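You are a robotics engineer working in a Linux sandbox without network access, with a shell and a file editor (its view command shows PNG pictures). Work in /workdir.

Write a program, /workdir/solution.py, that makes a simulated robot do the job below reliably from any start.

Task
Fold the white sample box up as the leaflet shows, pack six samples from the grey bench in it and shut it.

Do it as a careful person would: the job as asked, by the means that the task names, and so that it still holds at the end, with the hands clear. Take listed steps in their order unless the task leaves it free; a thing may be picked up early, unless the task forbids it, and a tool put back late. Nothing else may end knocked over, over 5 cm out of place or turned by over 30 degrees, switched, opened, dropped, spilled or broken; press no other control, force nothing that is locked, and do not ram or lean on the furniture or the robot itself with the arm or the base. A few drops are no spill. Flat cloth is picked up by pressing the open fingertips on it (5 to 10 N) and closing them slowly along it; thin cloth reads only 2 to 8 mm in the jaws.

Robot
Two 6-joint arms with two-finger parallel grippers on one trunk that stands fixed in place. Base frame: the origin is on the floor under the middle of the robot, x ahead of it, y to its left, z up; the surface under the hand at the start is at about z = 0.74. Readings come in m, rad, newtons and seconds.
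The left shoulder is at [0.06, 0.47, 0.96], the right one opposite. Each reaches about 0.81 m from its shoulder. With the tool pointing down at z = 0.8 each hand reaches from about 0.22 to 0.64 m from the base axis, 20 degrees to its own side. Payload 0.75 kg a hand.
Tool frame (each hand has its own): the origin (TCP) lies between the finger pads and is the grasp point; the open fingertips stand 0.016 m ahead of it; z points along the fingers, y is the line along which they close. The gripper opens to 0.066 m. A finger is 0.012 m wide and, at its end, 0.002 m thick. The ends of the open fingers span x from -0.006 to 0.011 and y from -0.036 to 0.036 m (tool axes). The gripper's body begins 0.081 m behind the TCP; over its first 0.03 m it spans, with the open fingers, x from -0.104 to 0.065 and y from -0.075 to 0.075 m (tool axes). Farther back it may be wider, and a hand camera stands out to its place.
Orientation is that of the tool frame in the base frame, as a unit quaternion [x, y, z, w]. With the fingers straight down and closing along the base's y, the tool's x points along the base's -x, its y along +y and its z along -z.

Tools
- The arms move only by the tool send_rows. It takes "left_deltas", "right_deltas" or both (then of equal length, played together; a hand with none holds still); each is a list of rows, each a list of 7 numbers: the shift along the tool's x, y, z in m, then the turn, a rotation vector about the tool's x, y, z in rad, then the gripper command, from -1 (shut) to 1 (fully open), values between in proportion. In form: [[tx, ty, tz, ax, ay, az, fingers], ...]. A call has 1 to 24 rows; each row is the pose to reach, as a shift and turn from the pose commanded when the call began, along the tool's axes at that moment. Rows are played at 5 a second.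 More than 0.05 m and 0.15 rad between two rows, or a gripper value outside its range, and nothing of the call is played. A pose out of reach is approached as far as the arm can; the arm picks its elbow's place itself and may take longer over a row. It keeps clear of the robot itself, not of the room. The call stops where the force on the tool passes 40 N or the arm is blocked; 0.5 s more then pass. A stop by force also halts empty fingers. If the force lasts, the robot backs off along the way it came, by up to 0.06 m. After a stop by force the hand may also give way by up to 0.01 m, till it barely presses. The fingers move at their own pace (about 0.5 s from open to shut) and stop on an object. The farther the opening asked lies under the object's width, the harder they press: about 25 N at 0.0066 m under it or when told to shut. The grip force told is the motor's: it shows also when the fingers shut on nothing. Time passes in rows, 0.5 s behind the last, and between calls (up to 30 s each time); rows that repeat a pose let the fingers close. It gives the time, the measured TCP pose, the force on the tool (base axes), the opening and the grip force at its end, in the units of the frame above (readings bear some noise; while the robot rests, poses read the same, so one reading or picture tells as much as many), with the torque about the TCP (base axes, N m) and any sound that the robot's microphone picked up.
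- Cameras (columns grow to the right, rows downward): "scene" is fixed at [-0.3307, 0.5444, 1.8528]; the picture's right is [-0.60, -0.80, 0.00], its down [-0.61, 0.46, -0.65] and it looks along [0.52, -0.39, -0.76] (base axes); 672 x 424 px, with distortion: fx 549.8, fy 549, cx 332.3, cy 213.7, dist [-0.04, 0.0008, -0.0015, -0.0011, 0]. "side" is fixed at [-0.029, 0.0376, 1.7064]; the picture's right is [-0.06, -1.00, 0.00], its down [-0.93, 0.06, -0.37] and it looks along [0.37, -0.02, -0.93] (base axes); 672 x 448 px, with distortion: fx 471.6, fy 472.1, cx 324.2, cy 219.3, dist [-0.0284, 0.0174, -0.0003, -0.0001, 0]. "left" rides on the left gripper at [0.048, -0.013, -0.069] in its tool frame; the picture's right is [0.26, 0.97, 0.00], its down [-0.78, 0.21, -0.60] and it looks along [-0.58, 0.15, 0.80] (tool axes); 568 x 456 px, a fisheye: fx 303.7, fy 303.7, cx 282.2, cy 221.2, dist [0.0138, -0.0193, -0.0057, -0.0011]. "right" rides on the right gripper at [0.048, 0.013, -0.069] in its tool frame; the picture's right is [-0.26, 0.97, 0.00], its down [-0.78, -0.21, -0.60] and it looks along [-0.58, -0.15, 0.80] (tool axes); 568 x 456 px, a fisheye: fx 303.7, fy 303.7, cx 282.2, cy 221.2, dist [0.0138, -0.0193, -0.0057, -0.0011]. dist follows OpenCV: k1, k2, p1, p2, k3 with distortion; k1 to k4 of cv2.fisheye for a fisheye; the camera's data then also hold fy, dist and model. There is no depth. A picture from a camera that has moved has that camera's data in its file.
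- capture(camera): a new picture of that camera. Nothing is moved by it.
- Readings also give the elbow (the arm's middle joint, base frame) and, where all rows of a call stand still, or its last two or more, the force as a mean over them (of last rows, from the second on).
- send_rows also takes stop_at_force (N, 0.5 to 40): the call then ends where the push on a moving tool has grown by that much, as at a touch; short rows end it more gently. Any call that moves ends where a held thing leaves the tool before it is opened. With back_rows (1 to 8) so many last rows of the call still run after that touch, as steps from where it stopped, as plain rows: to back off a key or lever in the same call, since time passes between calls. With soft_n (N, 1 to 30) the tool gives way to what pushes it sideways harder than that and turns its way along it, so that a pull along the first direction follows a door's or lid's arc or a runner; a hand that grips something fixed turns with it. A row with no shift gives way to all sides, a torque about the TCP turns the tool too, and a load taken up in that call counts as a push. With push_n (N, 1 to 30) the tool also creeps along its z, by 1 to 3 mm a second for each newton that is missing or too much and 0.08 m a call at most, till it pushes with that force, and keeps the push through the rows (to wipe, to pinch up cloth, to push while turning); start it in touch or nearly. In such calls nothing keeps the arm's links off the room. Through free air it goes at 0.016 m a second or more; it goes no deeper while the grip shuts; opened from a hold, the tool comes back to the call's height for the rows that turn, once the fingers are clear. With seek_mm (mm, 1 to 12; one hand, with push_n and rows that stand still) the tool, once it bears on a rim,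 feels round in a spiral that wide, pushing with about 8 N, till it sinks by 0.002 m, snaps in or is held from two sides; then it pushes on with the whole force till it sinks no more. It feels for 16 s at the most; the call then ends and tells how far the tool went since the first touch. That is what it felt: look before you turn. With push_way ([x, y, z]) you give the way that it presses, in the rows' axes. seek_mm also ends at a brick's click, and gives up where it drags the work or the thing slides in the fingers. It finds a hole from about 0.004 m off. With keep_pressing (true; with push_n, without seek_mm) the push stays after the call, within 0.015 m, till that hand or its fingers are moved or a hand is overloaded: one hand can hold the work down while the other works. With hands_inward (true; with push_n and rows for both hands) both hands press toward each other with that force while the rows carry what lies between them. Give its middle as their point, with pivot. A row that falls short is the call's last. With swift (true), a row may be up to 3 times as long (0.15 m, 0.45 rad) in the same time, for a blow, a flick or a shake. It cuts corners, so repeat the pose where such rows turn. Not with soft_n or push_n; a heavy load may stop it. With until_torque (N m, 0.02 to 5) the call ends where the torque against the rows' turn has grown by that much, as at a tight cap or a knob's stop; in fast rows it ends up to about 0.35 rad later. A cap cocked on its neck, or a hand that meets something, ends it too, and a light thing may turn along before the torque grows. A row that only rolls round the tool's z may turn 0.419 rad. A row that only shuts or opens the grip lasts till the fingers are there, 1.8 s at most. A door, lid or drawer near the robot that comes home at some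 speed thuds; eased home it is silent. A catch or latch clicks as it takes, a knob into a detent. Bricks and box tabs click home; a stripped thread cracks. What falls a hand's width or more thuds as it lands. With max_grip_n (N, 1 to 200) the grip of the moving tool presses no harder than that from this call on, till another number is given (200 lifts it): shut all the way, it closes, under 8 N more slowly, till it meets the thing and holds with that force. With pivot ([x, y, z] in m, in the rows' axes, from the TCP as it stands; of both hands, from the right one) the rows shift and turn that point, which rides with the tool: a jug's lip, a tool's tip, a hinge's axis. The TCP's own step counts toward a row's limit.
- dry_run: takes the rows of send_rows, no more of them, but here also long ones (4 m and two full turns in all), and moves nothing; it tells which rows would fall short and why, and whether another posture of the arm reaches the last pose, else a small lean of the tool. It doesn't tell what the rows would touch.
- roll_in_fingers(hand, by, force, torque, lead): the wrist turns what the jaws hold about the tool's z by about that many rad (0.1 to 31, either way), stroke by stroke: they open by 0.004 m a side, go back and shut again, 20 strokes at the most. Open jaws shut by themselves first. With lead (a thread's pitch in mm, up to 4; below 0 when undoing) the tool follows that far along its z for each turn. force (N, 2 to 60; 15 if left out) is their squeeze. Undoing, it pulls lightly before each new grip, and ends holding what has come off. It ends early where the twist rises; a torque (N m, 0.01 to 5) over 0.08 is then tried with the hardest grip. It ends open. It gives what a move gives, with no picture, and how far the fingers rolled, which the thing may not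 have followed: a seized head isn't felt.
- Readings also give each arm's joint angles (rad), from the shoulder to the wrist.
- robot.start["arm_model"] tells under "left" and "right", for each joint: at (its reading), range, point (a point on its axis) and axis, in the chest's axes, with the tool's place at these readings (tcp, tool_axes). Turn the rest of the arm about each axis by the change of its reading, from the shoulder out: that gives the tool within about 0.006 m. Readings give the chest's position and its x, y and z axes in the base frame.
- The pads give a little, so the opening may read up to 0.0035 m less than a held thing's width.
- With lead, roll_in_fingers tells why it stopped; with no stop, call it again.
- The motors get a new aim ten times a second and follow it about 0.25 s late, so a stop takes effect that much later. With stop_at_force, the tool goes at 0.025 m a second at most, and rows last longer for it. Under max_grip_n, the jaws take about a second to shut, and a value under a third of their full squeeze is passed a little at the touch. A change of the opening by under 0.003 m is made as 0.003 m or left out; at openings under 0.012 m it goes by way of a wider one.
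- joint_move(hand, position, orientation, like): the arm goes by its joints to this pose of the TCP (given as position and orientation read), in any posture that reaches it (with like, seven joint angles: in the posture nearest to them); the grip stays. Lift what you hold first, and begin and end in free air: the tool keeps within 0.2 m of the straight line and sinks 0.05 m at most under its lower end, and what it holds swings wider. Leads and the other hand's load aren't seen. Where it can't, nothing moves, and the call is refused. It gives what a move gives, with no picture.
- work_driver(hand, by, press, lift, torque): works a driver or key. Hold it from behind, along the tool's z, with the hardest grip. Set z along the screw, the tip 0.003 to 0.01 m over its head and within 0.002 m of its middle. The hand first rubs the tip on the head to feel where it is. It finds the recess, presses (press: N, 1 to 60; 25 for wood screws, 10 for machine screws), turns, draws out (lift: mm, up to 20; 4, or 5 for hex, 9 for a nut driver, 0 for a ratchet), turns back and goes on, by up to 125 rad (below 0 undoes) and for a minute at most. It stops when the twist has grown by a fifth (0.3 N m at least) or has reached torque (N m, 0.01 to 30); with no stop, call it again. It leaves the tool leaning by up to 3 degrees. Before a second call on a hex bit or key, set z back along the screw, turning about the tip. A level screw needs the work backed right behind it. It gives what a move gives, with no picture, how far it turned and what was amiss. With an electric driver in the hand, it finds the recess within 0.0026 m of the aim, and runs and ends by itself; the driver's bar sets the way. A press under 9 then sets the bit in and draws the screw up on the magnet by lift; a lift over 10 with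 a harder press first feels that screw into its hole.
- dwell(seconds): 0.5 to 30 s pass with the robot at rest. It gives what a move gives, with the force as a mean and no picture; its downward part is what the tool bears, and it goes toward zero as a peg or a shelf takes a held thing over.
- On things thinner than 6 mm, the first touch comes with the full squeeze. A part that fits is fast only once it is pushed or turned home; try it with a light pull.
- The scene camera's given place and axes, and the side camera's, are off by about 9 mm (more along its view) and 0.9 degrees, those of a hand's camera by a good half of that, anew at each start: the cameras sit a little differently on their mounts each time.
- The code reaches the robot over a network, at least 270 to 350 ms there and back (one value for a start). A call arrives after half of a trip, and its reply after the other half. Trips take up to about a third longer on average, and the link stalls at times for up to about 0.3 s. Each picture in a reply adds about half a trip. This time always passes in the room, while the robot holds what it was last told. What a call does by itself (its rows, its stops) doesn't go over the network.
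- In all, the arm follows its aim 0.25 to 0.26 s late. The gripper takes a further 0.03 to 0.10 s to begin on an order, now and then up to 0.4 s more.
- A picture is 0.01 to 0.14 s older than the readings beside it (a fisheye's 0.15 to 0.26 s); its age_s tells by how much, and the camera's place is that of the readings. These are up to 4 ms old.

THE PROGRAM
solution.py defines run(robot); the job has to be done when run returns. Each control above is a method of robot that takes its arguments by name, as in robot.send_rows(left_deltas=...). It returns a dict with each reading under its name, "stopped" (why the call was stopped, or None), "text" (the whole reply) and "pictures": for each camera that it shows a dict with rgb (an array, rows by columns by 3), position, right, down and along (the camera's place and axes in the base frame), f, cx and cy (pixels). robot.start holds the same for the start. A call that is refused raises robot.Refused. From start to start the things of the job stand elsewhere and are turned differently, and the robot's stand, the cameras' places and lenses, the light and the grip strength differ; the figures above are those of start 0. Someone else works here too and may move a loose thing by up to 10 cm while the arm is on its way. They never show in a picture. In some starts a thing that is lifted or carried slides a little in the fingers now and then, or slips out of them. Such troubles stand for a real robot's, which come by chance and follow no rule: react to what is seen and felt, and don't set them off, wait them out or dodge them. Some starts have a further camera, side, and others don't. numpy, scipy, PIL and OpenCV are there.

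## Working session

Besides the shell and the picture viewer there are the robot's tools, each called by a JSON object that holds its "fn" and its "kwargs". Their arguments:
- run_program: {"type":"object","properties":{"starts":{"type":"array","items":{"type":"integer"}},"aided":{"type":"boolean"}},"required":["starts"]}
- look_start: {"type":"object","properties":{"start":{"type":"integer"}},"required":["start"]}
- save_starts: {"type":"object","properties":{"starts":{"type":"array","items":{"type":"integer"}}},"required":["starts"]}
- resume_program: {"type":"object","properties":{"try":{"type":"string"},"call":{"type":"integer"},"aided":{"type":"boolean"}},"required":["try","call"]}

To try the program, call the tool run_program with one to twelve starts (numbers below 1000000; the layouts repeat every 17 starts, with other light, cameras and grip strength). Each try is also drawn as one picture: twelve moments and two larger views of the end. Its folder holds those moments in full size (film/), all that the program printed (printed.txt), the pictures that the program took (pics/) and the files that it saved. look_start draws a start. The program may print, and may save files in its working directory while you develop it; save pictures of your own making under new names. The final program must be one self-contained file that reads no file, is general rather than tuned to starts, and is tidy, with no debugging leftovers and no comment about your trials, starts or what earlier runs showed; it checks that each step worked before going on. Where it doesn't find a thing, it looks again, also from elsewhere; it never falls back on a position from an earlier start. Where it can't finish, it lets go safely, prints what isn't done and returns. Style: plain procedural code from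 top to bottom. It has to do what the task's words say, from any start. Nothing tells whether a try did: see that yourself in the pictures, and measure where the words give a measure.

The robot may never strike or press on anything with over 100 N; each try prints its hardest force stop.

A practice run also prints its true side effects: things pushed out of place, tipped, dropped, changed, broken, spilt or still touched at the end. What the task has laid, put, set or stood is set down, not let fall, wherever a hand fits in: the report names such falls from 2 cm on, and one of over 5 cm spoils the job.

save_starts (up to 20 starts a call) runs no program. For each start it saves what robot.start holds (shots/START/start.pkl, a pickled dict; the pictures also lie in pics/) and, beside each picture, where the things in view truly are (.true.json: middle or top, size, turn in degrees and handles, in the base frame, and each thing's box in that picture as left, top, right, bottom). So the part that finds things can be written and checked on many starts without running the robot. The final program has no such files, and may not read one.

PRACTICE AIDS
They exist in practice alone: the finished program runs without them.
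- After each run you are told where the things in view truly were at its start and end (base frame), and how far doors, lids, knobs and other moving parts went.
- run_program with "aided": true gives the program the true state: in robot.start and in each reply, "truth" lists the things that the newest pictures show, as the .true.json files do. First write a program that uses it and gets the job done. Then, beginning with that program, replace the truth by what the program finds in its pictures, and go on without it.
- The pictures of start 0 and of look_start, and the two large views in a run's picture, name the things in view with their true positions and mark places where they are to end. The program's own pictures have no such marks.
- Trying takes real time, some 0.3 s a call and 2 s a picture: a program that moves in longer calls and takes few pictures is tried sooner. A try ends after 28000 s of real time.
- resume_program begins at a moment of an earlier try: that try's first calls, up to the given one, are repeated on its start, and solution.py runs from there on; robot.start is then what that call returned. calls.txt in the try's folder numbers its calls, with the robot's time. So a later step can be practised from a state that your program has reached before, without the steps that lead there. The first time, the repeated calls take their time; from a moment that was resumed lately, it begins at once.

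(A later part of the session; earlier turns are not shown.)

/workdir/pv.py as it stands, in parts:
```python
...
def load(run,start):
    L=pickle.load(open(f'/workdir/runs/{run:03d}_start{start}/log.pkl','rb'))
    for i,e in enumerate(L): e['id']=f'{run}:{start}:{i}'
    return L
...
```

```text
truly, parts that move: white sample box left front ear turns from 90 (shut) to 0 (open) degrees: -0 at the start, -78.9 to 158.1 on the way, 89.6 at the end; white sample box left side turns from 90 (shut) to 0 (open) degrees: 0 at the start, 0 to 161.3 on the way, 89.4 at the end; white sample box front wall turns from 90 (shut) to 0 (open) degrees: -0 at the start, -0 to 90.7 on the way, 89.3 at the end; white sample box wall top turns from 90 (shut) to 0 (open) degrees: -0 at the start, -0 to 98.3 on the way, 89 at the end; white sample box inner wall turns from 90 (shut) to 0 (open) degrees: 0 at the start, 0 to 109.8 on the way, 90.1 at the end; white sample box left back ear turns from 90 (shut) to 0 (open) degrees: 0 at the start, -78.9 to 167 on the way, 90 at the end; white sample box back wall turns from 90 (shut) to 0 (open) degrees: -0 at the start, -0.9 to 90.5 on the way, 90.5 at the end; white sample box right front ear turns from 90 (shut) to 0 (open) degrees: -0 at the start, -78.9 to 158.3 on the way, 89.6 at the end
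The box is folded, packed and shut.

start 2014: the program ran to its end; ended at 1127 s after 426 calls; force stops 0; side effects: none; picture: runs/087_start2014/film.png
truly, at the start (base frame, m): white sample box middle [0.353, 0.279, 0.741], turned 10.0 degrees; sample middle [0.495, 0.026, 0.749], turned -123.0 degrees; white sample box inside top [0.353, 0.28, 0.743], turned 10.0 degrees; sample middle [0.385, 0.016, 0.749], turned -77.0 degrees; sample middle [0.284, -0.065, 0.749], turned -131.0 degrees; sample middle [0.587, -0.02, 0.749], turned -92.0 degrees; sample middle [0.471, -0.122, 0.749], turned -79.0 degrees; sample middle [0.283, 0.018, 0.749], turned -91.0 degrees; white sample box front wall middle [0.372, 0.176, 0.741], turned to -0.0 degrees (shut 90.0, open 0.0); white sample box wall top middle [0.376, 0.15, 0.741], turned to -0.0 degrees (shut 90.0, open 0.0); white sample box inner wall middle [0.38, 0.125, 0.741], turned to 0.0 degrees (shut 90.0, open 0.0); white sample box right front ear middle [0.489, 0.194, 0.741], turned to -0.0 degrees (shut 90.0, open 0.0); white sample box left front ear middle [0.255, 0.153, 0.741], turned to -0.0 degrees (shut 90.0, open 0.0); white sample box right side middle [0.471, 0.299, 0.741], turned to 0.0 degrees (shut 90.0, open 0.0); white sample box left side middle [0.236, 0.258, 0.741], turned to 0.0 degrees (shut 90.0, open 0.0); white sample box back wall middle [0.335, 0.381, 0.741], turned to -0.0 degrees (shut 90.0, open 0.0)
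truly, at the end (base frame, m): white sample box middle [0.412, -0.131, 0.741], turned -11.0 degrees; sample middle [0.406, -0.162, 0.752], turned 169.0 degrees; white sample box inside top [0.412, -0.129, 0.743], turned -11.0 degrees; sample middle [0.353, -0.154, 0.752], turned 168.0 degrees; sample middle [0.418, -0.099, 0.752], turned 169.0 degrees; sample middle [0.46, -0.172, 0.752], turned 168.0 degrees; sample middle [0.365, -0.089, 0.752], turned 167.0 degrees; sample middle [0.472, -0.108, 0.752], turned 169.0 degrees; white sample box wall top middle [0.397, -0.208, 0.787], turned to 90.3 degrees (shut 90.0, open 0.0); white sample box front wall middle [0.397, -0.211, 0.764], turned to 89.3 degrees (shut 90.0, open 0.0); white sample box left front ear middle [0.33, -0.195, 0.764], turned to 89.6 degrees (shut 90.0, open 0.0); white sample box inner wall middle [0.398, -0.204, 0.764], turned to 88.8 degrees (shut 90.0, open 0.0); white sample box lid flap middle [0.398, -0.201, 0.762], turned to 88.4 degrees (shut 90.0, open 0.0); white sample box right front ear middle [0.464, -0.221, 0.764], turned to 89.6 degrees (shut 90.0, open 0.0); white sample box lid middle [0.413, -0.126, 0.783], turned to 91.9 degrees (shut 90.0, open 0.0); white sample box left side middle [0.317, -0.113, 0.764], turned to 89.9 degrees (shut 90.0, open 0.0)
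truly, parts that move: white sample box front wall turns from 90 (shut) to 0 (open) degrees: -0 at the start, -0 to 90.4 on the way, 89.3 at the end; white sample box wall top turns from 90 (shut) to 0 (open) degrees: -0 at the start, -0 to 97.6 on the way, 90.3 at the end; white sample box inner wall turns from 90 (shut) to 0 (open) degrees: 0 at the start, 0 to 111.4 on the way, 88.8 at the end; white sample box right front ear turns from 90 (shut) to 0 (open) degrees: -0 at the start, -78.9 to 156.5 on the way, 89.6 at the end; white sample box left front ear turns from 90 (shut) to 0 (open) degrees: -0 at the start, -78.9 to 157.5 on the way, 89.6 at the end; white sample box right side turns from 90 (shut) to 0 (open) degrees: 0 at the start, 0 to 160.9 on the way, 89.4 at the end; white sample box left side turns from 90 (shut) to 0 (open) degrees: 0 at the start, 0 to 161 on the way, 89.9 at the end; white sample box back wall turns from 90 (shut) to 0 (open) degrees: -0 at the start, -1.3 to 90.5 on the way, 90.5 at the end
The box is folded, packed and shut.

start 2015: the program ran to its end; ended at 1022 s after 370 calls; force stops 0; side effects: none; picture: runs/087_start2015/film.png
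truly, at the start (base frame, m): white sample box middle [0.435, 0.215, 0.741], turned 20.0 degrees; sample middle [0.372, -0.027, 0.749], turned -63.0 degrees; white sample box inside top [0.434, 0.217, 0.743], turned 20.0 degrees; sample middle [0.554, -0.133, 0.749], turned -95.0 degrees; sample middle [0.555, -0.009, 0.749], turned -72.0 degrees; sample middle [0.475, -0.125, 0.749], turned -81.0 degrees; sample middle [0.378, -0.108, 0.749], turned -84.0 degrees; sample middle [0.476, -0.05, 0.749], turned -93.0 degrees; white sample box left side middle [0.323, 0.175, 0.741], turned to 0.0 degrees (shut 90.0, open 0.0); white sample box left front ear middle [0.359, 0.075, 0.741], turned to -0.0 degrees (shut 90.0, open 0.0); white sample box left back ear middle [0.288, 0.273, 0.741], turned to 0.0 degrees (shut 90.0, open 0.0); white sample box front wall middle [0.47, 0.117, 0.741], turned to -0.0 degrees (shut 90.0, open 0.0); white sample box back wall middle [0.4, 0.313, 0.741], turned to -0.0 degrees (shut 90.0, open 0.0); white sample box wall top middle [0.479, 0.092, 0.741], turned to -0.0 degrees (shut 90.0, open 0.0); white sample box inner wall middle [0.487, 0.069, 0.741], turned to 0.0 degrees (shut 90.0, open 0.0); white sample box right side middle [0.547, 0.255, 0.741], turned to 0.0 degrees (shut 90.0, open 0.0)
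truly, at the end (base frame, m): white sample box middle [0.406, -0.131, 0.741], turned -11.0 degrees; sample middle [0.399, -0.16, 0.752], turned 168.0 degrees; white sample box inside top [0.406, -0.129, 0.743], turned -11.0 degrees; sample middle [0.346, -0.148, 0.752], turned 170.0 degrees; sample middle [0.411, -0.098, 0.752], turned 168.0 degrees; sample middle [0.452, -0.172, 0.752], turned 166.0 degrees; sample middle [0.359, -0.086, 0.752], turned 168.0 degrees; sample middle [0.466, -0.109, 0.752], turned 168.0 degrees; white sample box wall top middle [0.391, -0.208, 0.787], turned to 89.5 degrees (shut 90.0, open 0.0); white sample box front wall middle [0.39, -0.211, 0.764], turned to 89.3 degrees (shut 90.0, open 0.0); white sample box left front ear middle [0.324, -0.195, 0.764], turned to 89.6 degrees (shut 90.0, open 0.0); white sample box inner wall middle [0.391, -0.204, 0.764], turned to 89.6 degrees (shut 90.0, open 0.0); white sample box lid flap middle [0.392, -0.201, 0.762], turned to 88.4 degrees (shut 90.0, open 0.0); white sample box right front ear middle [0.458, -0.221, 0.764], turned to 89.6 degrees (shut 90.0, open 0.0); white sample box lid middle [0.407, -0.126, 0.783], turned to 92.0 degrees (shut 90.0, open 0.0); white sample box left lid wing middle [0.316, -0.11, 0.766], turned to 87.6 degrees (shut 90.0, open 0.0)
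truly, parts that move: white sample box left side turns from 90 (shut) to 0 (open) degrees: 0 at the start, 0 to 161.3 on the way, 89.4 at the end; white sample box left front ear turns from 90 (shut) to 0 (open) degrees: -0 at the start, -78.9 to 158 on the way, 89.6 at the end; white sample box left back ear turns from 90 (shut) to 0 (open) degrees: 0 at the start, -78.9 to 167.3 on the way, 90 at the end; white sample box front wall turns from 90 (shut) to 0 (open) degrees: -0 at the start, -0 to 90.7 on the way, 89.3 at the end; white sample box back wall turns from 90 (shut) to 0 (open) degrees: -0 at the start, -1.3 to 90.5 on the way, 90.5 at the end; white sample box wall top turns from 90 (shut) to 0 (open) degrees: -0 at the start, -0 to 98 on the way, 89.5 at the end; white sample box inner wall turns from 90 (shut) to 0 (open) degrees: 0 at the start, 0 to 110 on the way, 89.6 at the end; white sample box right side turns from 90 (shut) to 0 (open) degrees: 0 at the start, 0 to 160.9 on the way, 89.4 at the end
The box is folded, packed and shut.

start 2016: the program ran to its end; ended at 1107 s after 419 calls; force stops 0; side effects: none; picture: runs/087_start2016/film.png
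truly, at the start (base frame, m): white sample box middle [0.404, 0.239, 0.741], turned -15.0 degrees; sample middle [0.54, -0.112, 0.749], turned -101.0 degrees; white sample box inside top [0.404, 0.241, 0.743], turned -15.0 degrees; sample middle [0.387, -0.132, 0.749], turned -122.0 degrees; sample middle [0.459, -0.016, 0.749], turned -68.0 degrees; sample middle [0.274, -0.123, 0.749], turned -71.0 degrees; sample middle [0.546, 0.019, 0.749], turned -92.0 degrees; sample middle [0.264, -0.012, 0.749], turned -91.0 degrees; white sample box front wall middle [0.376, 0.139, 0.741], turned to -0.0 degrees (shut 90.0, open 0.0); white sample box wall top middle [0.369, 0.114, 0.741], turned to -0.0 degrees (shut 90.0, open 0.0); white sample box left front ear middle [0.261, 0.168, 0.741], turned to -0.0 degrees (shut 90.0, open 0.0); white sample box inner wall middle [0.363, 0.089, 0.741], turned to 0.0 degrees (shut 90.0, open 0.0); white sample box left side middle [0.289, 0.271, 0.741], turned to 0.0 degrees (shut 90.0, open 0.0); white sample box right front ear middle [0.49, 0.105, 0.741], turned to -0.0 degrees (shut 90.0, open 0.0); white sample box right side middle [0.519, 0.208, 0.741], turned to 0.0 degrees (shut 90.0, open 0.0); white sample box back wall middle [0.431, 0.34, 0.741], turned to -0.0 degrees (shut 90.0, open 0.0)
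truly, at the end (base frame, m): white sample box middle [0.413, -0.132, 0.741], turned -10.0 degrees; sample middle [0.411, -0.162, 0.752], turned 169.0 degrees; white sample box inside top [0.413, -0.131, 0.743], turned -10.0 degrees; sample middle [0.354, -0.154, 0.752], turned 169.0 degrees; sample middle [0.421, -0.098, 0.752], turned 169.0 degrees; sample middle [0.456, -0.173, 0.752], turned 169.0 degrees; sample middle [0.366, -0.089, 0.752], turned 169.0 degrees; sample middle [0.475, -0.108, 0.752], turned 169.0 degrees; white sample box wall top middle [0.4, -0.21, 0.787], turned to 90.5 degrees (shut 90.0, open 0.0); white sample box left front ear middle [0.333, -0.198, 0.764], turned to 89.6 degrees (shut 90.0, open 0.0); white sample box front wall middle [0.399, -0.213, 0.764], turned to 89.3 degrees (shut 90.0, open 0.0); white sample box inner wall middle [0.401, -0.206, 0.764], turned to 88.6 degrees (shut 90.0, open 0.0); white sample box lid flap middle [0.401, -0.203, 0.762], turned to 88.4 degrees (shut 90.0, open 0.0); white sample box right front ear middle [0.467, -0.221, 0.764], turned to 89.6 degrees (shut 90.0, open 0.0); white sample box lid middle [0.414, -0.128, 0.783], turned to 91.9 degrees (shut 90.0, open 0.0); white sample box left side middle [0.318, -0.116, 0.764], turned to 90.0 degrees (shut 90.0, open 0.0)
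truly, parts that move: white sample box front wall turns from 90 (shut) to 0 (open) degrees: -0 at the start, -0 to 90.4 on the way, 89.3 at the end; white sample box wall top turns from 90 (shut) to 0 (open) degrees: -0 at the start, -0 to 97.6 on the way, 90.5 at the end; white sample box left front ear turns from 90 (shut) to 0 (open) degrees: -0 at the start, -78.9 to 156.8 on the way, 89.6 at the end; white sample box inner wall turns from 90 (shut) to 0 (open) degrees: 0 at the start, 0 to 109.8 on the way, 88.6 at the end; white sample box left side turns from 90 (shut) to 0 (open) degrees: 0 at the start, 0 to 161.4 on the way, 90 at the end; white sample box right front ear turns from 90 (shut) to 0 (open) degrees: -0 at the start, -78.9 to 157.5 on the way, 89.6 at the end; white sample box right side turns from 90 (shut) to 0 (open) degrees: 0 at the start, 0 to 160.9 on the way, 89.4 at the end; white sample box back wall turns from 90 (shut) to 0 (open) degrees: -0 at the start, -1.3 to 90.5 on the way, 90.5 at the end
The box is folded, packed and shut.

start 2017: the program ran to its end; ended at 1107 s after 419 calls; force stops 0; side effects: none; picture: runs/087_start2017/film.png
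truly, at the start (base frame, m): white sample box middle [0.48, 0.226, 0.741], turned 1.0 degrees; sample middle [0.414, -0.045, 0.749], turned -101.0 degrees; white sample box inside top [0.48, 0.228, 0.743], turned 1.0 degrees; sample middle [0.547, -0.108, 0.749], turned -69.0 degrees; sample middle [0.347, -0.136, 0.749], turned -111.0 degrees; sample middle [0.313, -0.037, 0.749], turned -60.0 degrees; sample middle [0.462, -0.192, 0.749], turned -83.0 degrees; sample middle [0.551, -0.187, 0.749], turned -87.0 degrees; white sample box left front ear middle [0.362, 0.118, 0.741], turned to -0.0 degrees (shut 90.0, open 0.0); white sample box left side middle [0.361, 0.225, 0.741], turned to 0.0 degrees (shut 90.0, open 0.0); white sample box front wall middle [0.481, 0.122, 0.741], turned to -0.0 degrees (shut 90.0, open 0.0); white sample box wall top middle [0.482, 0.096, 0.741], turned to -0.0 degrees (shut 90.0, open 0.0); white sample box inner wall middle [0.482, 0.071, 0.741], turned to 0.0 degrees (shut 90.0, open 0.0); white sample box left back ear middle [0.36, 0.329, 0.741], turned to 0.0 degrees (shut 90.0, open 0.0); white sample box back wall middle [0.479, 0.331, 0.741], turned to -0.0 degrees (shut 90.0, open 0.0); white sample box right front ear middle [0.6, 0.121, 0.741], turned to -0.0 degrees (shut 90.0, open 0.0)
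truly, at the end (base frame, m): white sample box middle [0.402, -0.126, 0.741], turned -9.0 degrees; sample middle [0.343, -0.149, 0.752], turned 170.0 degrees; white sample box inside top [0.402, -0.125, 0.743], turned -9.0 degrees; sample middle [0.451, -0.167, 0.752], turned 171.0 degrees; sample middle [0.397, -0.158, 0.752], turned 171.0 degrees; sample middle [0.408, -0.092, 0.752], turned 171.0 degrees; sample middle [0.354, -0.085, 0.752], turned 170.0 degrees; sample middle [0.463, -0.101, 0.752], turned 170.0 degrees; white sample box wall top middle [0.39, -0.204, 0.786], turned to 91.3 degrees (shut 90.0, open 0.0); white sample box front wall middle [0.39, -0.207, 0.764], turned to 89.3 degrees (shut 90.0, open 0.0); white sample box left front ear middle [0.323, -0.194, 0.764], turned to 89.6 degrees (shut 90.0, open 0.0); white sample box inner wall middle [0.391, -0.2, 0.764], turned to 87.8 degrees (shut 90.0, open 0.0); white sample box lid flap middle [0.391, -0.197, 0.762], turned to 88.4 degrees (shut 90.0, open 0.0); white sample box right front ear middle [0.458, -0.214, 0.764], turned to 89.6 degrees (shut 90.0, open 0.0); white sample box lid middle [0.403, -0.122, 0.783], turned to 91.9 degrees (shut 90.0, open 0.0); white sample box left lid wing middle [0.311, -0.11, 0.766], turned to 87.6 degrees (shut 90.0, open 0.0)
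truly, parts that move: white sample box left front ear turns from 90 (shut) to 0 (open) degrees: -0 at the start, -78.9 to 157.4 on the way, 89.6 at the end; white sample box left side turns from 90 (shut) to 0 (open) degrees: 0 at the start, 0 to 161.2 on the way, 89.4 at the end; white sample box front wall turns from 90 (shut) to 0 (open) degrees: -0 at the start, -0 to 90.4 on the way, 89.3 at the end; white sample box wall top turns from 90 (shut) to 0 (open) degrees: -0 at the start, -0 to 98 on the way, 91.3 at the end; white sample box inner wall turns from 90 (shut) to 0 (open) degrees: 0 at the start, 0 to 110.5 on the way, 87.8 at the end; white sample box left back ear turns from 90 (shut) to 0 (open) degrees: 0 at the start, -78.9 to 166.9 on the way, 90 at the end; white sample box back wall turns from 90 (shut) to 0 (open) degrees: -0 at the start, -1.3 to 90.6 on the way, 90.5 at the end; white sample box right front ear turns from 90 (shut) to 0 (open) degrees: -0 at the start, -78.9 to 156 on the way, 89.6 at the end
The box is folded, packed and shut.

start 2018: the program ran to its end; ended at 985 s after 372 calls; force stops 0; side effects: none; picture: runs/087_start2018/film.png
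truly, at the start (base frame, m): white sample box middle [0.533, 0.207, 0.741], turned 0.0 degrees; sample middle [0.57, -0.154, 0.749], turned -97.0 degrees; white sample box inside top [0.533, 0.209, 0.743], turned 0.0 degrees; sample middle [0.592, -0.058, 0.749], turned -84.0 degrees; sample middle [0.304, -0.13, 0.749], turned -98.0 degrees; sample middle [0.471, -0.072, 0.749], turned -79.0 degrees; sample middle [0.465, -0.196, 0.749], turned -77.0 degrees; sample middle [0.368, -0.035, 0.749], turned -81.0 degrees; white sample box left front ear middle [0.414, 0.101, 0.741], turned to -0.0 degrees (shut 90.0, open 0.0); white sample box left side middle [0.414, 0.208, 0.741], turned to 0.0 degrees (shut 90.0, open 0.0); white sample box front wall middle [0.533, 0.103, 0.741], turned to -0.0 degrees (shut 90.0, open 0.0); white sample box wall top middle [0.533, 0.077, 0.741], turned to -0.0 degrees (shut 90.0, open 0.0); white sample box inner wall middle [0.533, 0.052, 0.741], turned to 0.0 degrees (shut 90.0, open 0.0); white sample box left back ear middle [0.415, 0.311, 0.741], turned to 0.0 degrees (shut 90.0, open 0.0); white sample box back wall middle [0.534, 0.312, 0.741], turned to -0.0 degrees (shut 90.0, open 0.0); white sample box left lid wing middle [0.425, 0.414, 0.741], turned to 0.0 degrees (shut 90.0, open 0.0)
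truly, at the end (base frame, m): white sample box middle [0.408, -0.131, 0.741], turned -10.0 degrees; sample middle [0.399, -0.164, 0.752], turned 168.0 degrees; white sample box inside top [0.408, -0.129, 0.743], turned -10.0 degrees; sample middle [0.347, -0.152, 0.752], turned 169.0 degrees; sample middle [0.413, -0.095, 0.752], turned 169.0 degrees; sample middle [0.455, -0.172, 0.752], turned 169.0 degrees; sample middle [0.36, -0.087, 0.752], turned 169.0 degrees; sample middle [0.467, -0.108, 0.752], turned 170.0 degrees; white sample box wall top middle [0.393, -0.208, 0.787], turned to 90.6 degrees (shut 90.0, open 0.0); white sample box front wall middle [0.393, -0.211, 0.764], turned to 89.3 degrees (shut 90.0, open 0.0); white sample box inner wall middle [0.394, -0.204, 0.764], turned to 88.5 degrees (shut 90.0, open 0.0); white sample box lid flap middle [0.395, -0.201, 0.762], turned to 88.4 degrees (shut 90.0, open 0.0); white sample box right front ear middle [0.46, -0.22, 0.764], turned to 89.6 degrees (shut 90.0, open 0.0); white sample box lid middle [0.409, -0.126, 0.783], turned to 91.9 degrees (shut 90.0, open 0.0); white sample box left lid wing middle [0.317, -0.112, 0.766], turned to 87.6 degrees (shut 90.0, open 0.0); white sample box left side middle [0.313, -0.113, 0.764], turned to 89.4 degrees (shut 90.0, open 0.0)
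truly, parts that move: white sample box left front ear turns from 90 (shut) to 0 (open) degrees: -0 at the start, -78.9 to 157 on the way, 89.6 at the end; white sample box left side turns from 90 (shut) to 0 (open) degrees: 0 at the start, 0 to 161.2 on the way, 89.4 at the end; white sample box front wall turns from 90 (shut) to 0 (open) degrees: -0 at the start, -0 to 90.7 on the way, 89.3 at the end; white sample box wall top turns from 90 (shut) to 0 (open) degrees: -0 at the start, -0 to 98.4 on the way, 90.6 at the end; white sample box inner wall turns from 90 (shut) to 0 (open) degrees: 0 at the start, 0 to 110.1 on the way, 88.5 at the end; white sample box left back ear turns from 90 (shut) to 0 (open) degrees: 0 at the start, -78.9 to 166.8 on the way, 90 at the end; white sample box back wall turns from 90 (shut) to 0 (open) degrees: -0 at the start, -1.3 to 90.6 on the way, 90.5 at the end; white sample box left lid wing turns from 90 (shut) to 0 (open) degrees: 0 at the start, 0 to 102.2 on the way, 87.6 at the end
The box is folded, packed and shut.

start 2019: the program ran to its end; ended at 1000 s after 374 calls; force stops 0; side effects: none; picture: runs/087_start2019/film.png
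truly, at the start (base frame, m): white sample box middle [0.498, 0.181, 0.741], turned 14.0 degrees; sample middle [0.417, -0.224, 0.749], turned -72.0 degrees; white sample box inside top [0.498, 0.183, 0.743], turned 14.0 degrees; sample middle [0.524, -0.204, 0.749], turned -96.0 degrees; sample middle [0.604, -0.223, 0.749], turned -89.0 degrees; sample middle [0.404, -0.105, 0.749], turned -66.0 degrees; sample middle [0.507, -0.094, 0.749], turned -88.0 degrees; sample middle [0.586, -0.095, 0.749], turned -61.0 degrees; white sample box left side middle [0.383, 0.153, 0.741], turned to 0.0 degrees (shut 90.0, open 0.0); white sample box left front ear middle [0.409, 0.049, 0.741], turned to -0.0 degrees (shut 90.0, open 0.0); white sample box left back ear middle [0.358, 0.253, 0.741], turned to 0.0 degrees (shut 90.0, open 0.0); white sample box front wall middle [0.523, 0.08, 0.741], turned to -0.0 degrees (shut 90.0, open 0.0); white sample box wall top middle [0.53, 0.055, 0.741], turned to -0.0 degrees (shut 90.0, open 0.0); white sample box inner wall middle [0.536, 0.03, 0.741], turned to 0.0 degrees (shut 90.0, open 0.0); white sample box back wall middle [0.473, 0.283, 0.741], turned to -0.0 degrees (shut 90.0, open 0.0); white sample box left lid wing middle [0.342, 0.355, 0.741], turned to 0.0 degrees (shut 90.0, open 0.0)
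truly, at the end (base frame, m): white sample box middle [0.419, -0.125, 0.741], turned -9.0 degrees; sample middle [0.416, -0.158, 0.752], turned 171.0 degrees; white sample box inside top [0.419, -0.123, 0.743], turned -9.0 degrees; sample middle [0.363, -0.146, 0.752], turned 170.0 degrees; sample middle [0.423, -0.091, 0.752], turned 170.0 degrees; sample middle [0.472, -0.164, 0.752], turned 171.0 degrees; sample middle [0.371, -0.084, 0.752], turned 170.0 degrees; sample middle [0.479, -0.099, 0.752], turned 169.0 degrees; white sample box wall top middle [0.407, -0.203, 0.787], turned to 89.6 degrees (shut 90.0, open 0.0); white sample box left front ear middle [0.34, -0.192, 0.764], turned to 89.6 degrees (shut 90.0, open 0.0); white sample box front wall middle [0.406, -0.206, 0.764], turned to 89.3 degrees (shut 90.0, open 0.0); white sample box inner wall middle [0.407, -0.199, 0.764], turned to 89.5 degrees (shut 90.0, open 0.0); white sample box lid flap middle [0.408, -0.196, 0.762], turned to 88.4 degrees (shut 90.0, open 0.0); white sample box right front ear middle [0.474, -0.213, 0.764], turned to 89.6 degrees (shut 90.0, open 0.0); white sample box lid middle [0.419, -0.12, 0.783], turned to 92.0 degrees (shut 90.0, open 0.0); white sample box left side middle [0.323, -0.111, 0.764], turned to 90.0 degrees (shut 90.0, open 0.0)
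truly, parts that move: white sample box left side turns from 90 (shut) to 0 (open) degrees: 0 at the start, 0 to 161.4 on the way, 90 at the end; white sample box left front ear turns from 90 (shut) to 0 (open) degrees: -0 at the start, -78.9 to 158 on the way, 89.6 at the end; white sample box left back ear turns from 90 (shut) to 0 (open) degrees: 0 at the start, -78.9 to 167.2 on the way, 90 at the end; white sample box front wall turns from 90 (shut) to 0 (open) degrees: -0 at the start, -0 to 90.4 on the way, 89.3 at the end; white sample box wall top turns from 90 (shut) to 0 (open) degrees: -0 at the start, -0 to 98 on the way, 89.6 at the end; white sample box inner wall turns from 90 (shut) to 0 (open) degrees: 0 at the start, 0 to 110.3 on the way, 89.5 at the end; white sample box back wall turns from 90 (shut) to 0 (open) degrees: -0 at the start, -1 to 90.5 on the way, 90.5 at the end; white sample box left lid wing turns from 90 (shut) to 0 (open) degrees: 0 at the start, 0 to 100.7 on the way, 87.6 at the end
The box is folded, packed and shut.

start 2020: the program ran to its end; ended at 1116 s after 415 calls; force stops 0; side effects: none; picture: runs/087_start2020/film.png
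truly, at the start (base frame, m): white sample box middle [0.397, 0.266, 0.741], turned -19.0 degrees; sample middle [0.526, -0.139, 0.749], turned -102.0 degrees; white sample box inside top [0.398, 0.268, 0.743], turned -19.0 degrees; sample middle [0.428, -0.007, 0.749], turned -59.0 degrees; sample middle [0.309, -0.021, 0.749], turned -87.0 degrees; sample middle [0.302, -0.117, 0.749], turned -92.0 degrees; sample middle [0.535, 0.058, 0.749], turned -55.0 degrees; sample middle [0.405, -0.09, 0.749], turned -89.0 degrees; white sample box front wall middle [0.363, 0.168, 0.741], turned to -0.0 degrees (shut 90.0, open 0.0); white sample box right side middle [0.51, 0.227, 0.741], turned to 0.0 degrees (shut 90.0, open 0.0); white sample box wall top middle [0.354, 0.143, 0.741], turned to -0.0 degrees (shut 90.0, open 0.0); white sample box back wall middle [0.431, 0.365, 0.741], turned to -0.0 degrees (shut 90.0, open 0.0); white sample box right front ear middle [0.475, 0.126, 0.741], turned to -0.0 degrees (shut 90.0, open 0.0); white sample box inner wall middle [0.346, 0.119, 0.741], turned to 0.0 degrees (shut 90.0, open 0.0); white sample box left side middle [0.285, 0.306, 0.741], turned to 0.0 degrees (shut 90.0, open 0.0); white sample box left front ear middle [0.25, 0.205, 0.741], turned to -0.0 degrees (shut 90.0, open 0.0)
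truly, at the end (base frame, m): white sample box middle [0.411, -0.131, 0.741], turned -9.0 degrees; sample middle [0.406, -0.16, 0.752], turned 171.0 degrees; white sample box inside top [0.412, -0.13, 0.743], turned -9.0 degrees; sample middle [0.353, -0.154, 0.752], turned 171.0 degrees; sample middle [0.416, -0.098, 0.752], turned 171.0 degrees; sample middle [0.459, -0.171, 0.752], turned 170.0 degrees; sample middle [0.363, -0.089, 0.752], turned 170.0 degrees; sample middle [0.471, -0.107, 0.752], turned 170.0 degrees; white sample box wall top middle [0.399, -0.209, 0.787], turned to 90.3 degrees (shut 90.0, open 0.0); white sample box front wall middle [0.399, -0.212, 0.764], turned to 89.3 degrees (shut 90.0, open 0.0); white sample box left front ear middle [0.332, -0.199, 0.764], turned to 89.6 degrees (shut 90.0, open 0.0); white sample box inner wall middle [0.4, -0.205, 0.764], turned to 88.8 degrees (shut 90.0, open 0.0); white sample box lid flap middle [0.4, -0.202, 0.762], turned to 88.4 degrees (shut 90.0, open 0.0); white sample box right front ear middle [0.467, -0.219, 0.764], turned to 89.6 degrees (shut 90.0, open 0.0); white sample box lid middle [0.412, -0.127, 0.783], turned to 92.0 degrees (shut 90.0, open 0.0); white sample box left side middle [0.316, -0.117, 0.764], turned to 89.5 degrees (shut 90.0, open 0.0)
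truly, parts that move: white sample box front wall turns from 90 (shut) to 0 (open) degrees: -0 at the start, -0 to 90.5 on the way, 89.3 at the end; white sample box right side turns from 90 (shut) to 0 (open) degrees: 0 at the start, 0 to 160.8 on the way, 89.4 at the end; white sample box wall top turns from 90 (shut) to 0 (open) degrees: -0 at the start, -0 to 97.6 on the way, 90.3 at the end; white sample box back wall turns from 90 (shut) to 0 (open) degrees: -0 at the start, -1.2 to 90.5 on the way, 90.5 at the end; white sample box right front ear turns from 90 (shut) to 0 (open) degrees: -0 at the start, -78.6 to 156.1 on the way, 89.6 at the end; white sample box inner wall turns from 90 (shut) to 0 (open) degrees: 0 at the start, 0 to 109.9 on the way, 88.8 at the end; white sample box left side turns from 90 (shut) to 0 (open) degrees: 0 at the start, 0 to 161.2 on the way, 89.5 at the end; white sample box left front ear turns from 90 (shut) to 0 (open) degrees: -0 at the start, -78.9 to 158.1 on the way, 89.6 at the end
The box is folded, packed and shut.

start 2021: the program ran to its end; ended at 1040 s after 388 calls; force stops 0; side effects: none; picture: runs/087_start2021/film.png
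truly, at the start (base frame, m): white sample box middle [0.396, 0.194, 0.741], turned 28.0 degrees; sample middle [0.584, -0.186, 0.749], turned -118.0 degrees; white sample box inside top [0.395, 0.195, 0.743], turned 28.0 degrees; sample middle [0.347, -0.189, 0.749], turned -92.0 degrees; sample middle [0.424, -0.162, 0.749], turned -88.0 degrees; sample middle [0.334, -0.052, 0.749], turned -86.0 degrees; sample middle [0.547, -0.102, 0.749], turned -121.0 degrees; sample middle [0.434, -0.083, 0.749], turned -87.0 degrees; white sample box left front ear middle [0.342, 0.043, 0.741], turned to -0.0 degrees (shut 90.0, open 0.0); white sample box left side middle [0.291, 0.137, 0.741], turned to 0.0 degrees (shut 90.0, open 0.0); white sample box front wall middle [0.446, 0.102, 0.741], turned to -0.0 degrees (shut 90.0, open 0.0); white sample box wall top middle [0.458, 0.079, 0.741], turned to -0.0 degrees (shut 90.0, open 0.0); white sample box inner wall middle [0.47, 0.057, 0.741], turned to -0.0 degrees (shut 90.0, open 0.0); white sample box left back ear middle [0.242, 0.228, 0.741], turned to 0.0 degrees (shut 90.0, open 0.0); white sample box back wall middle [0.346, 0.285, 0.741], turned to -0.0 degrees (shut 90.0, open 0.0); white sample box right front ear middle [0.551, 0.157, 0.741], turned to -0.0 degrees (shut 90.0, open 0.0)
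truly, at the end (base frame, m): white sample box middle [0.41, -0.129, 0.741], turned -10.0 degrees; sample middle [0.403, -0.159, 0.752], turned 167.0 degrees; white sample box inside top [0.41, -0.127, 0.743], turned -10.0 degrees; sample middle [0.351, -0.147, 0.752], turned 169.0 degrees; sample middle [0.417, -0.093, 0.752], turned 169.0 degrees; sample middle [0.458, -0.169, 0.752], turned 168.0 degrees; sample middle [0.364, -0.084, 0.752], turned 168.0 degrees; sample middle [0.471, -0.104, 0.752], turned 168.0 degrees; white sample box wall top middle [0.396, -0.206, 0.787], turned to 89.3 degrees (shut 90.0, open 0.0); white sample box front wall middle [0.395, -0.209, 0.764], turned to 89.3 degrees (shut 90.0, open 0.0); white sample box left front ear middle [0.329, -0.193, 0.764], turned to 89.6 degrees (shut 90.0, open 0.0); white sample box inner wall middle [0.397, -0.202, 0.764], turned to 89.8 degrees (shut 90.0, open 0.0); white sample box lid flap middle [0.397, -0.199, 0.762], turned to 88.3 degrees (shut 90.0, open 0.0); white sample box right front ear middle [0.463, -0.218, 0.764], turned to 89.6 degrees (shut 90.0, open 0.0); white sample box lid middle [0.411, -0.124, 0.783], turned to 92.0 degrees (shut 90.0, open 0.0); white sample box left lid wing middle [0.319, -0.109, 0.766], turned to 87.6 degrees (shut 90.0, open 0.0)
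truly, parts that move: white sample box left front ear turns from 90 (shut) to 0 (open) degrees: -0 at the start, -78.9 to 158.5 on the way, 89.6 at the end; white sample box left side turns from 90 (shut) to 0 (open) degrees: 0 at the start, 0 to 161.2 on the way, 89.8 at the end; white sample box front wall turns from 90 (shut) to 0 (open) degrees: -0 at the start, -0 to 90.1 on the way, 89.3 at the end; white sample box wall top turns from 90 (shut) to 0 (open) degrees: -0 at the start, -0 to 97.9 on the way, 89.3 at the end; white sample box inner wall turns from 90 (shut) to 0 (open) degrees: -0 at the start, -0 to 111 on the way, 89.8 at the end; white sample box left back ear turns from 90 (shut) to 0 (open) degrees: 0 at the start, -78.9 to 166 on the way, 90 at the end; white sample box back wall turns from 90 (shut) to 0 (open) degrees: -0 at the start, -1.3 to 90.5 on the way, 90.5 at the end; white sample box right front ear turns from 90 (shut) to 0 (open) degrees: -0 at the start, -78.7 to 157.7 on the way, 89.6 at the end
Setback: the tabs did not click
The box is folded, packed and shut.

start 2022: the program ran to its end; ended at 1085 s after 399 calls; force stops 0; side effects: none; picture: runs/087_start2022/film.png
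truly, at the start (base frame, m): white sample box middle [0.404, 0.22, 0.741], turned -19.0 degrees; sample middle [0.56, -0.003, 0.749], turned -62.0 degrees; white sample box inside top [0.405, 0.222, 0.743], turned -19.0 degrees; sample middle [0.543, -0.134, 0.749], turned -99.0 degrees; sample middle [0.376, -0.159, 0.749], turned -74.0 degrees; sample middle [0.365, -0.041, 0.749], turned -124.0 degrees; sample middle [0.466, -0.034, 0.749], turned -127.0 degrees; sample middle [0.492, -0.218, 0.749], turned -93.0 degrees; white sample box front wall middle [0.371, 0.121, 0.741], turned to -0.0 degrees (shut 90.0, open 0.0); white sample box wall top middle [0.362, 0.097, 0.741], turned to -0.0 degrees (shut 90.0, open 0.0); white sample box left side middle [0.291, 0.258, 0.741], turned to 0.0 degrees (shut 90.0, open 0.0); white sample box inner wall middle [0.354, 0.073, 0.741], turned to 0.0 degrees (shut 90.0, open 0.0); white sample box left front ear middle [0.257, 0.157, 0.741], turned to -0.0 degrees (shut 90.0, open 0.0); white sample box right side middle [0.517, 0.182, 0.741], turned to 0.0 degrees (shut 90.0, open 0.0); white sample box back wall middle [0.438, 0.319, 0.741], turned to -0.0 degrees (shut 90.0, open 0.0); white sample box right front ear middle [0.483, 0.081, 0.741], turned to -0.0 degrees (shut 90.0, open 0.0)
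truly, at the end (base frame, m): white sample box middle [0.411, -0.138, 0.741], turned -12.0 degrees; sample middle [0.404, -0.174, 0.752], turned 169.0 degrees; white sample box inside top [0.412, -0.136, 0.743], turned -12.0 degrees; sample middle [0.352, -0.159, 0.752], turned 168.0 degrees; sample middle [0.419, -0.108, 0.752], turned 168.0 degrees; sample middle [0.46, -0.183, 0.752], turned 166.0 degrees; sample middle [0.366, -0.094, 0.752], turned 168.0 degrees; white sample box wall top middle [0.395, -0.215, 0.786], turned to 91.1 degrees (shut 90.0, open 0.0); white sample box front wall middle [0.395, -0.218, 0.764], turned to 89.3 degrees (shut 90.0, open 0.0); white sample box left front ear middle [0.329, -0.201, 0.764], turned to 89.6 degrees (shut 90.0, open 0.0); white sample box inner wall middle [0.396, -0.211, 0.764], turned to 88.0 degrees (shut 90.0, open 0.0); white sample box lid flap middle [0.397, -0.208, 0.762], turned to 88.3 degrees (shut 90.0, open 0.0); white sample box lid middle [0.412, -0.134, 0.783], turned to 92.0 degrees (shut 90.0, open 0.0); white sample box left side middle [0.317, -0.118, 0.764], turned to 89.9 degrees (shut 90.0, open 0.0); white sample box left lid wing middle [0.321, -0.117, 0.766], turned to 87.6 degrees (shut 90.0, open 0.0); white sample box right lid wing middle [0.503, -0.155, 0.766], turned to 87.6 degrees (shut 90.0, open 0.0)
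truly, parts that move: white sample box front wall turns from 90 (shut) to 0 (open) degrees: -0 at the start, -0 to 90.4 on the way, 89.3 at the end; white sample box wall top turns from 90 (shut) to 0 (open) degrees: -0 at the start, -0 to 97.7 on the way, 91.1 at the end; white sample box left side turns from 90 (shut) to 0 (open) degrees: 0 at the start, 0 to 161.3 on the way, 89.9 at the end; white sample box inner wall turns from 90 (shut) to 0 (open) degrees: 0 at the start, 0 to 109.9 on the way, 88 at the end; white sample box left front ear turns from 90 (shut) to 0 (open) degrees: -0 at the start, -78.9 to 159.1 on the way, 89.6 at the end; white sample box right side turns from 90 (shut) to 0 (open) degrees: 0 at the start, 0 to 160.9 on the way, 89.4 at the end; white sample box back wall turns from 90 (shut) to 0 (open) degrees: -0 at the start, -1.3 to 90.5 on the way, 90.5 at the end; white sample box right front ear turns from 90 (shut) to 0 (open) degrees: -0 at the start, -78.9 to 157.1 on the way, 89.6 at the end
The box is folded, packed and shut.
```

```bash
cd /workdir && cmp solution.py cand_087.py && cp cand_087.py good_087.py; cat > tmp/e1.py <<'EOF'
import glob, json, cv2, numpy as np
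ims=[]
for s in [2003]+list(range(2012,2023)):
    d=f'/workdir/runs/087_start{s}'
    P=sorted(glob.glob(d+'/pics/*.png'))
    k=max(i for i,f in enumerate(P) if f.endswith('left.png'))   # the look after leaning the lid
    for f in (P[k-1],P[-1]):
        im=cv2.resize(cv2.imread(f)[:330,90:500],None,fx=0.62,fy=0.62,interpolation=cv2.INTER_AREA)
        cv2.putText(im,f'{s} {f.split("/")[-1][:3]}',(4,16),0,0.5,(0,255,255),2); ims.append(im)
cv2.imwrite('/workdir/tmp/a.png',np.vstack([np.hstack(ims[i:i+6]) for i in range(0,24,6)]))
EOF
python3 tmp/e1.py; awk '{$1="";$2="";print}' runs/087_start20*/calls.txt | sort | uniq -c | sort -rn | head
```

```text
   3692   s send_rows
   1054   s capture
     38   s joint_move
```

View /workdir/tmp/a.png

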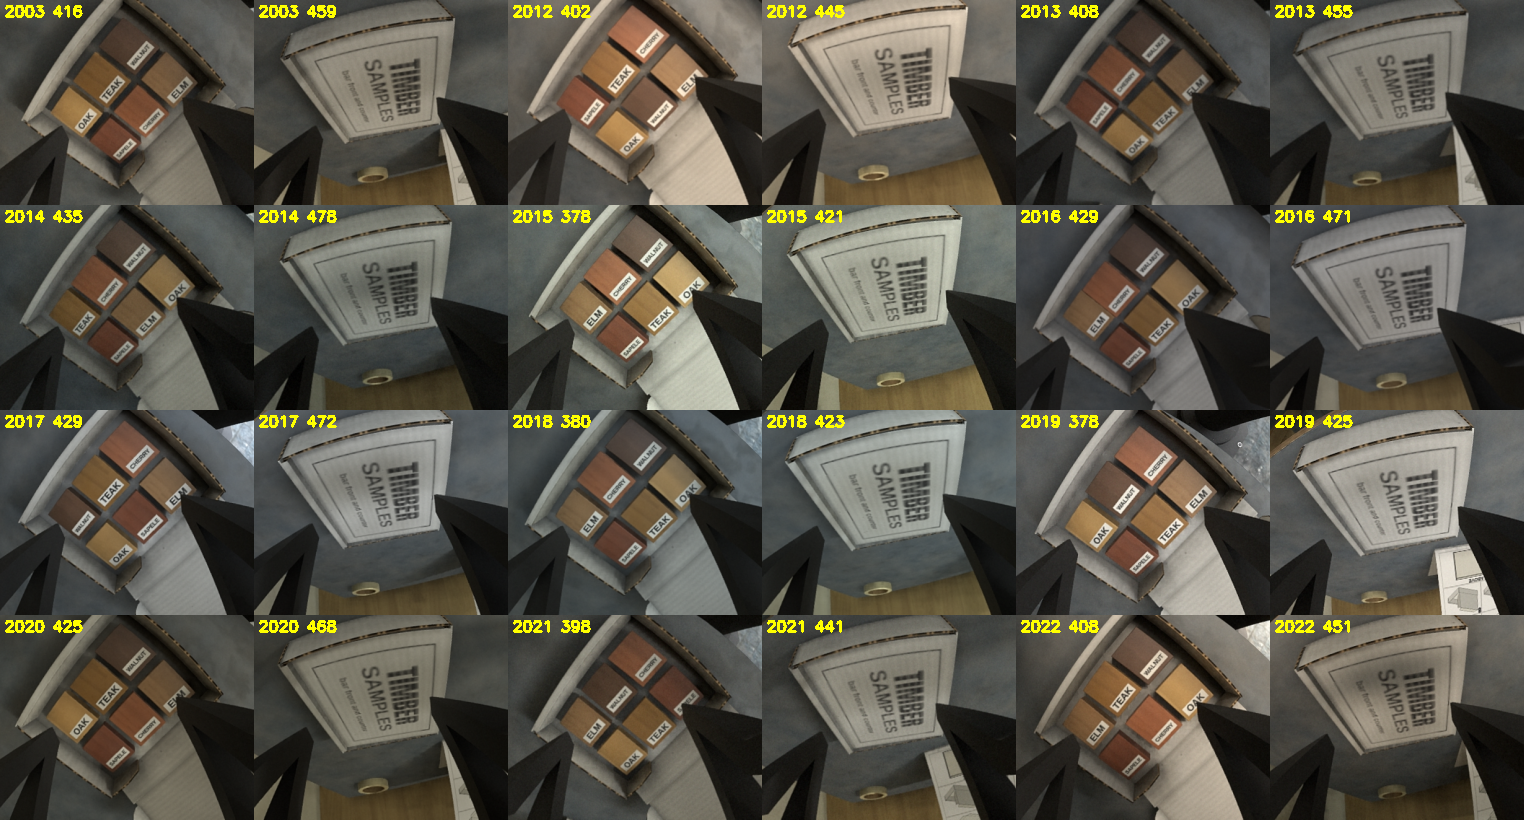

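```bash
cd /workdir && cat > tmp/e2.py <<'EOF'
import glob, json, numpy as np
for s in [2003]+list(range(2012,2023)):
    d=f'/workdir/runs/087_start{s}'
    P=[f for f in sorted(glob.glob(d+'/pics/*.png')) if '/000_' not in f]
    C=[l.split() for l in open(d+'/calls.txt')]; t=[0]+[float(c[1]) for c in C]
    caps=[i for i,c in enumerate(C) if c[3]=='capture']; assert len(caps)==len(P),(len(caps),len(P))
    out=[]
    for k,(i,f) in enumerate(zip(caps,P)):
        j=json.load(open(f[:-3]+'json')); p=j['position']
        if not f.endswith('right.png') or k<12: continue
        nxt=caps[k+1] if k+1<len(caps) else len(C)
        T=t[i+1]
        if not (T<330 or T>t[-1]-420): continue
        if 0.87<p[2]<0.925 and (T<260 or p[1]<-0.2):
            out.append(f"{f.split('/')[-1][:3]}@{T:.0f}[{' '.join(f'{t[m+1]-t[m]:.0f}' for m in range(i+1,min(nxt,i+10)))}]")
        elif p[2]>0.98: out.append('v')
    print(s,' '.join(out).replace('v v','vv').replace('v v','vv'))
EOF
python3 tmp/e2.py
```

```text
2003 031@45[3] vvvvvvv 053@84[5 1 1 2 4 2 5] 064@103[4 1 1 2 4 2 4] 075@123[5 1 1 2 4 2 4] 085@143[5 1 1 2 4 2 5] 095@164[5 1 1 2 5 2 6 2 5] vvvvv 121@221[5 1 1 2 5 2 3 6 1] v 346@796[5 2 3 4] v 358@826[5 1 1 2 5 4] v 371@860[5 2 4 4] v 383@892[5 2 4 4] v 395@922[5 2 4 4] v 406@953[5 2 5 4] v 428@1012[4 1 4 1 1 2 1 2 2]
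2012 031@45[3] vv 039@58[5 2 4 2 4] 048@76[5 1 2 2 4] vvvv 066@109[5 1 1 2 4 2 4] 076@128[5 2 4 2 5] 084@146[5 1 1 2 5 2 4] 095@167[5 1 2 4 2 4] 103@185[5 1 1 2 4 2 3 4 5] v 330@777[5 1 2 3 4] v 343@809[5 1 1 2 5 4] v 357@844[5 2 4 4] v 368@876[5 2 4 4] v 380@907[5 2 4 4] v 392@938[5 1 2 4 4] v 415@999[4 1 4 1 1 2 2 2 2]
2013 031@45[2] vvvvv 047@72[5 1 2 4 2 5] 057@91[5 1 2 5 2 4] 067@111[5 2 4 2 5] 075@129[5 2 4 2 4] 083@146[5 1 2 4 2 4] 092@164[5 1 1 2 3 2 3 6 2] v 311@710[5 1 1 2 3 4] v 325@744[5 2 5 4] v 337@776[5 2 3 4] v 349@808[5 1 1 2 4 4] v 362@840[5 2 4 4] v 374@872[5 1 1 2 2 6] vvvvvvv 396@922[5 1 1 2 4 4] v 420@984[4 1 4 1 1 2 2 2 2]
2014 031@45[3] vvvvvv 049@78[5 1 2 4 2 4] 060@97[5 2 4 2 5] 068@115[5 1 1 2 5 2 6 1 5] vvvvvv 098@176[5 1 1 2 4 2 5] 107@196[5 2 2 4 2 1 5] vvvvvv 131@247[5 2 4 2 6 1] v 367@836[5 1 2 3 4] v 379@867[5 2 5 4] v 391@899[5 2 4 4] v 403@931[5 2 4 4] v 414@961[5 2 4 4] v 426@992[5 2 5 4] v 448@1052[4 1 4 1 1 2 1 2 2]
2015 031@46[3] vvv 042@64[5 2 4 2 5] 051@82[5 1 1 2 4 2 4] 073@123[5 2 4 2 5] 081@142[5 2 5 2 5] v 309@728[5 2 3 4] v 321@758[5 2 5 4] v 333@791[5 2 4 4] v 345@822[5 2 4 4] v 356@853[5 2 4 4] v 368@885[5 2 5 4] v 390@945[4 1 4 1 1 2 2 2 2]
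2016 031@45[3] vvvvvv 050@78[5 1 1 2 4 2 5] 061@98[5 2 5 2 4] 069@116[5 1 1 2 4 2 5] 080@136[5] vvvvvv 097@171[5 1 1 2 5 2 4] 107@191[5 1 1 2 4 2 6 2 5] vvvvvv 357@816[5 2 3 4] v 368@847[5 2 5 4] v 380@879[5 2 4 4] v 392@910[5 1 1 2 4 4] v 405@942[5 2 4 4] v 417@973[5 1 1 2 4 4] v 441@1034[4 1 4 1 1 2 1 2 2]
2017 031@45[3] vvv 041@63[5 2 4 2 4] 050@81[5 1 1 2 4 2 4] 061@100[5 1 1 2 4 2 5] 072@121[5 1 2 5 2 4] 081@140[5 2 4 2 6] 089@159[5 1 1 2 5 2 3 6 1] v 307@700[5 2 3 4] v 319@731[5 1 1 2 5 4] v 333@766[8] vvvvvvvv 352@812[5 2 4 4] v 364@843[5 2 4 4] v 375@873[5 1 1 2 3 3 1 1 1] vvvvvvvv 406@939[5 2 4 4] v 417@971[5 1 1 2 4 4] v 442@1032[4 1 4 1 1 2 2 2 2]
2018 031@44[3] vvv 041@62[5 2 5 2 4] 050@80[5 1 1 2 4 2 4] 061@99[5 1 2 4 2 5] 071@118[5 1 1 2 4 2 5] 082@138[5 1 1 2 4 2 5] v 308@694[5 1 1 2 3 4] v 322@726[5 2 5 4] v 333@758[5 2 4 4] v 345@789[5 1 1 2 4 4] v 359@822[5 2 4 4] v 371@852[5 2 5 4] v 393@911[4 1 4 1 1 2 1 2 2]
2019 031@44[2] vvv 042@62[5 2 5 2 4] 051@80[5 2 4 2 5] 059@98[5 2 4 2 5] 068@116[5 2 5 2 4] 076@134[5 1 1 2 4 2 5] v 307@705[5 1 2 3 4] v 319@737[5 2 5 4] v 331@770[5 2 4 4] v 343@800[5 2 4 4] v 355@830[5 2 4 4] v 366@861[5 1 1 2 4 4] v 391@922[4 1 3 1 1 2 2 2 2]
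2020 031@45[3] vvvvvvv 053@85[5 2 4 2 4] 062@102[5 2 4 2 4] 070@120[5 2 4 2 4] 078@138[5 1 2 4 2 5] 087@158[5 1 1 2 5 2 6 2 5] vvvvv 113@214[5 1 1 2 5 2 3 6 1] v 351@820[5 2 3 4] v 363@851[5 1 1 2 5 4] v 377@886[5 2 4 4] v 388@917[5 2 4 4] v 400@947[5 1 1 2 4 4] v 414@980[5 1 1 2 5 4] v 438@1042[4 1 4 1 1 2 1 2 2]
2021 031@44[2] vvv 041@61[5 2 4 2 4] 050@79[5 2 4 2 4] 070@116[5 1 2 4 2 4] 089@154[4 2 4 2 3 5 5 2] v 329@752[5 2 3 4] v 340@783[5 2 5 4] v 352@815[5 2 4 4] v 364@846[5 2 4 4] v 376@876[5 2 4 4] v 387@906[5 1 2 5 4] v 410@966[4 1 4 1 1 2 1 2 2]
2022 031@45[3] vvv 042@64[5 2 4 2 5] 051@82[5 2 5 2 4] 060@100[5 1 1 2 4 2 4] 071@120[5 2 2 4] vvvvv 090@158[5 1 1 2 4 2 4] 100@178[5 1 1 2 4 2 5] v 335@787[5 2 3 4] v 347@817[5 1 1 2 5 4] v 360@852[5 2 4 4] v 372@884[5 1 2 4 4] v 385@915[5 2 4 4] v 396@947[5 1 1 2 4 4] v 421@1010[5 1 4 1 1 2 1 2 2]
```

```bash
cd /workdir && cat > tmp/e3.py <<'EOF'
import glob, cv2, numpy as np
rows=[]
for s,n in ((2012,48),(2013,374),(2014,107),(2016,80),(2017,333),(2017,375),(2022,71)):
    d=f'/workdir/runs/087_start{s}'
    P=[f for f in sorted(glob.glob(d+'/pics/*.png')) if '/000_' not in f]
    k=[i for i,f in enumerate(P) if f'/{n:03d}_' in f][0]
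    C=[l.split() for l in open(d+'/calls.txt')]; caps=[i for i,c in enumerate(C) if c[3]=='capture']
    print(s,n,[round(float(C[m][1])-float(C[m-1][1]),1) for m in range(caps[k]+1,caps[k+1])])
    ims=[]
    for f in (P[k-1],P[k],P[k+1],P[k+2]):
        im=cv2.resize(cv2.imread(f)[:340],None,fx=0.5,fy=0.5,interpolation=cv2.INTER_AREA)
        cv2.putText(im,f'{s} {f.split("/")[-1][:3]}',(4,16),0,0.5,(0,255,255),2); ims.append(im)
    rows.append(np.hstack(ims))
cv2.imwrite('/workdir/tmp/a.png',np.vstack(rows))
EOF
python3 tmp/e3.py
```

```text
2012 48 [4.8, 1.3, 1.6, 1.7, 3.9]
2013 374 [4.9, 1.2, 1.2, 1.7, 1.6, 5.7]
2014 107 [4.8, 1.8, 2.5, 3.5, 1.6, 1.1, 4.6]
2016 80 [4.8]
2017 333 [7.5]
2017 375 [5.0, 1.3, 1.2, 1.7, 3.4, 3.2, 1.1, 1.0, 1.3, 1.5, 1.1, 5.1]
2022 71 [4.8, 2.0, 1.7, 4.3]
```

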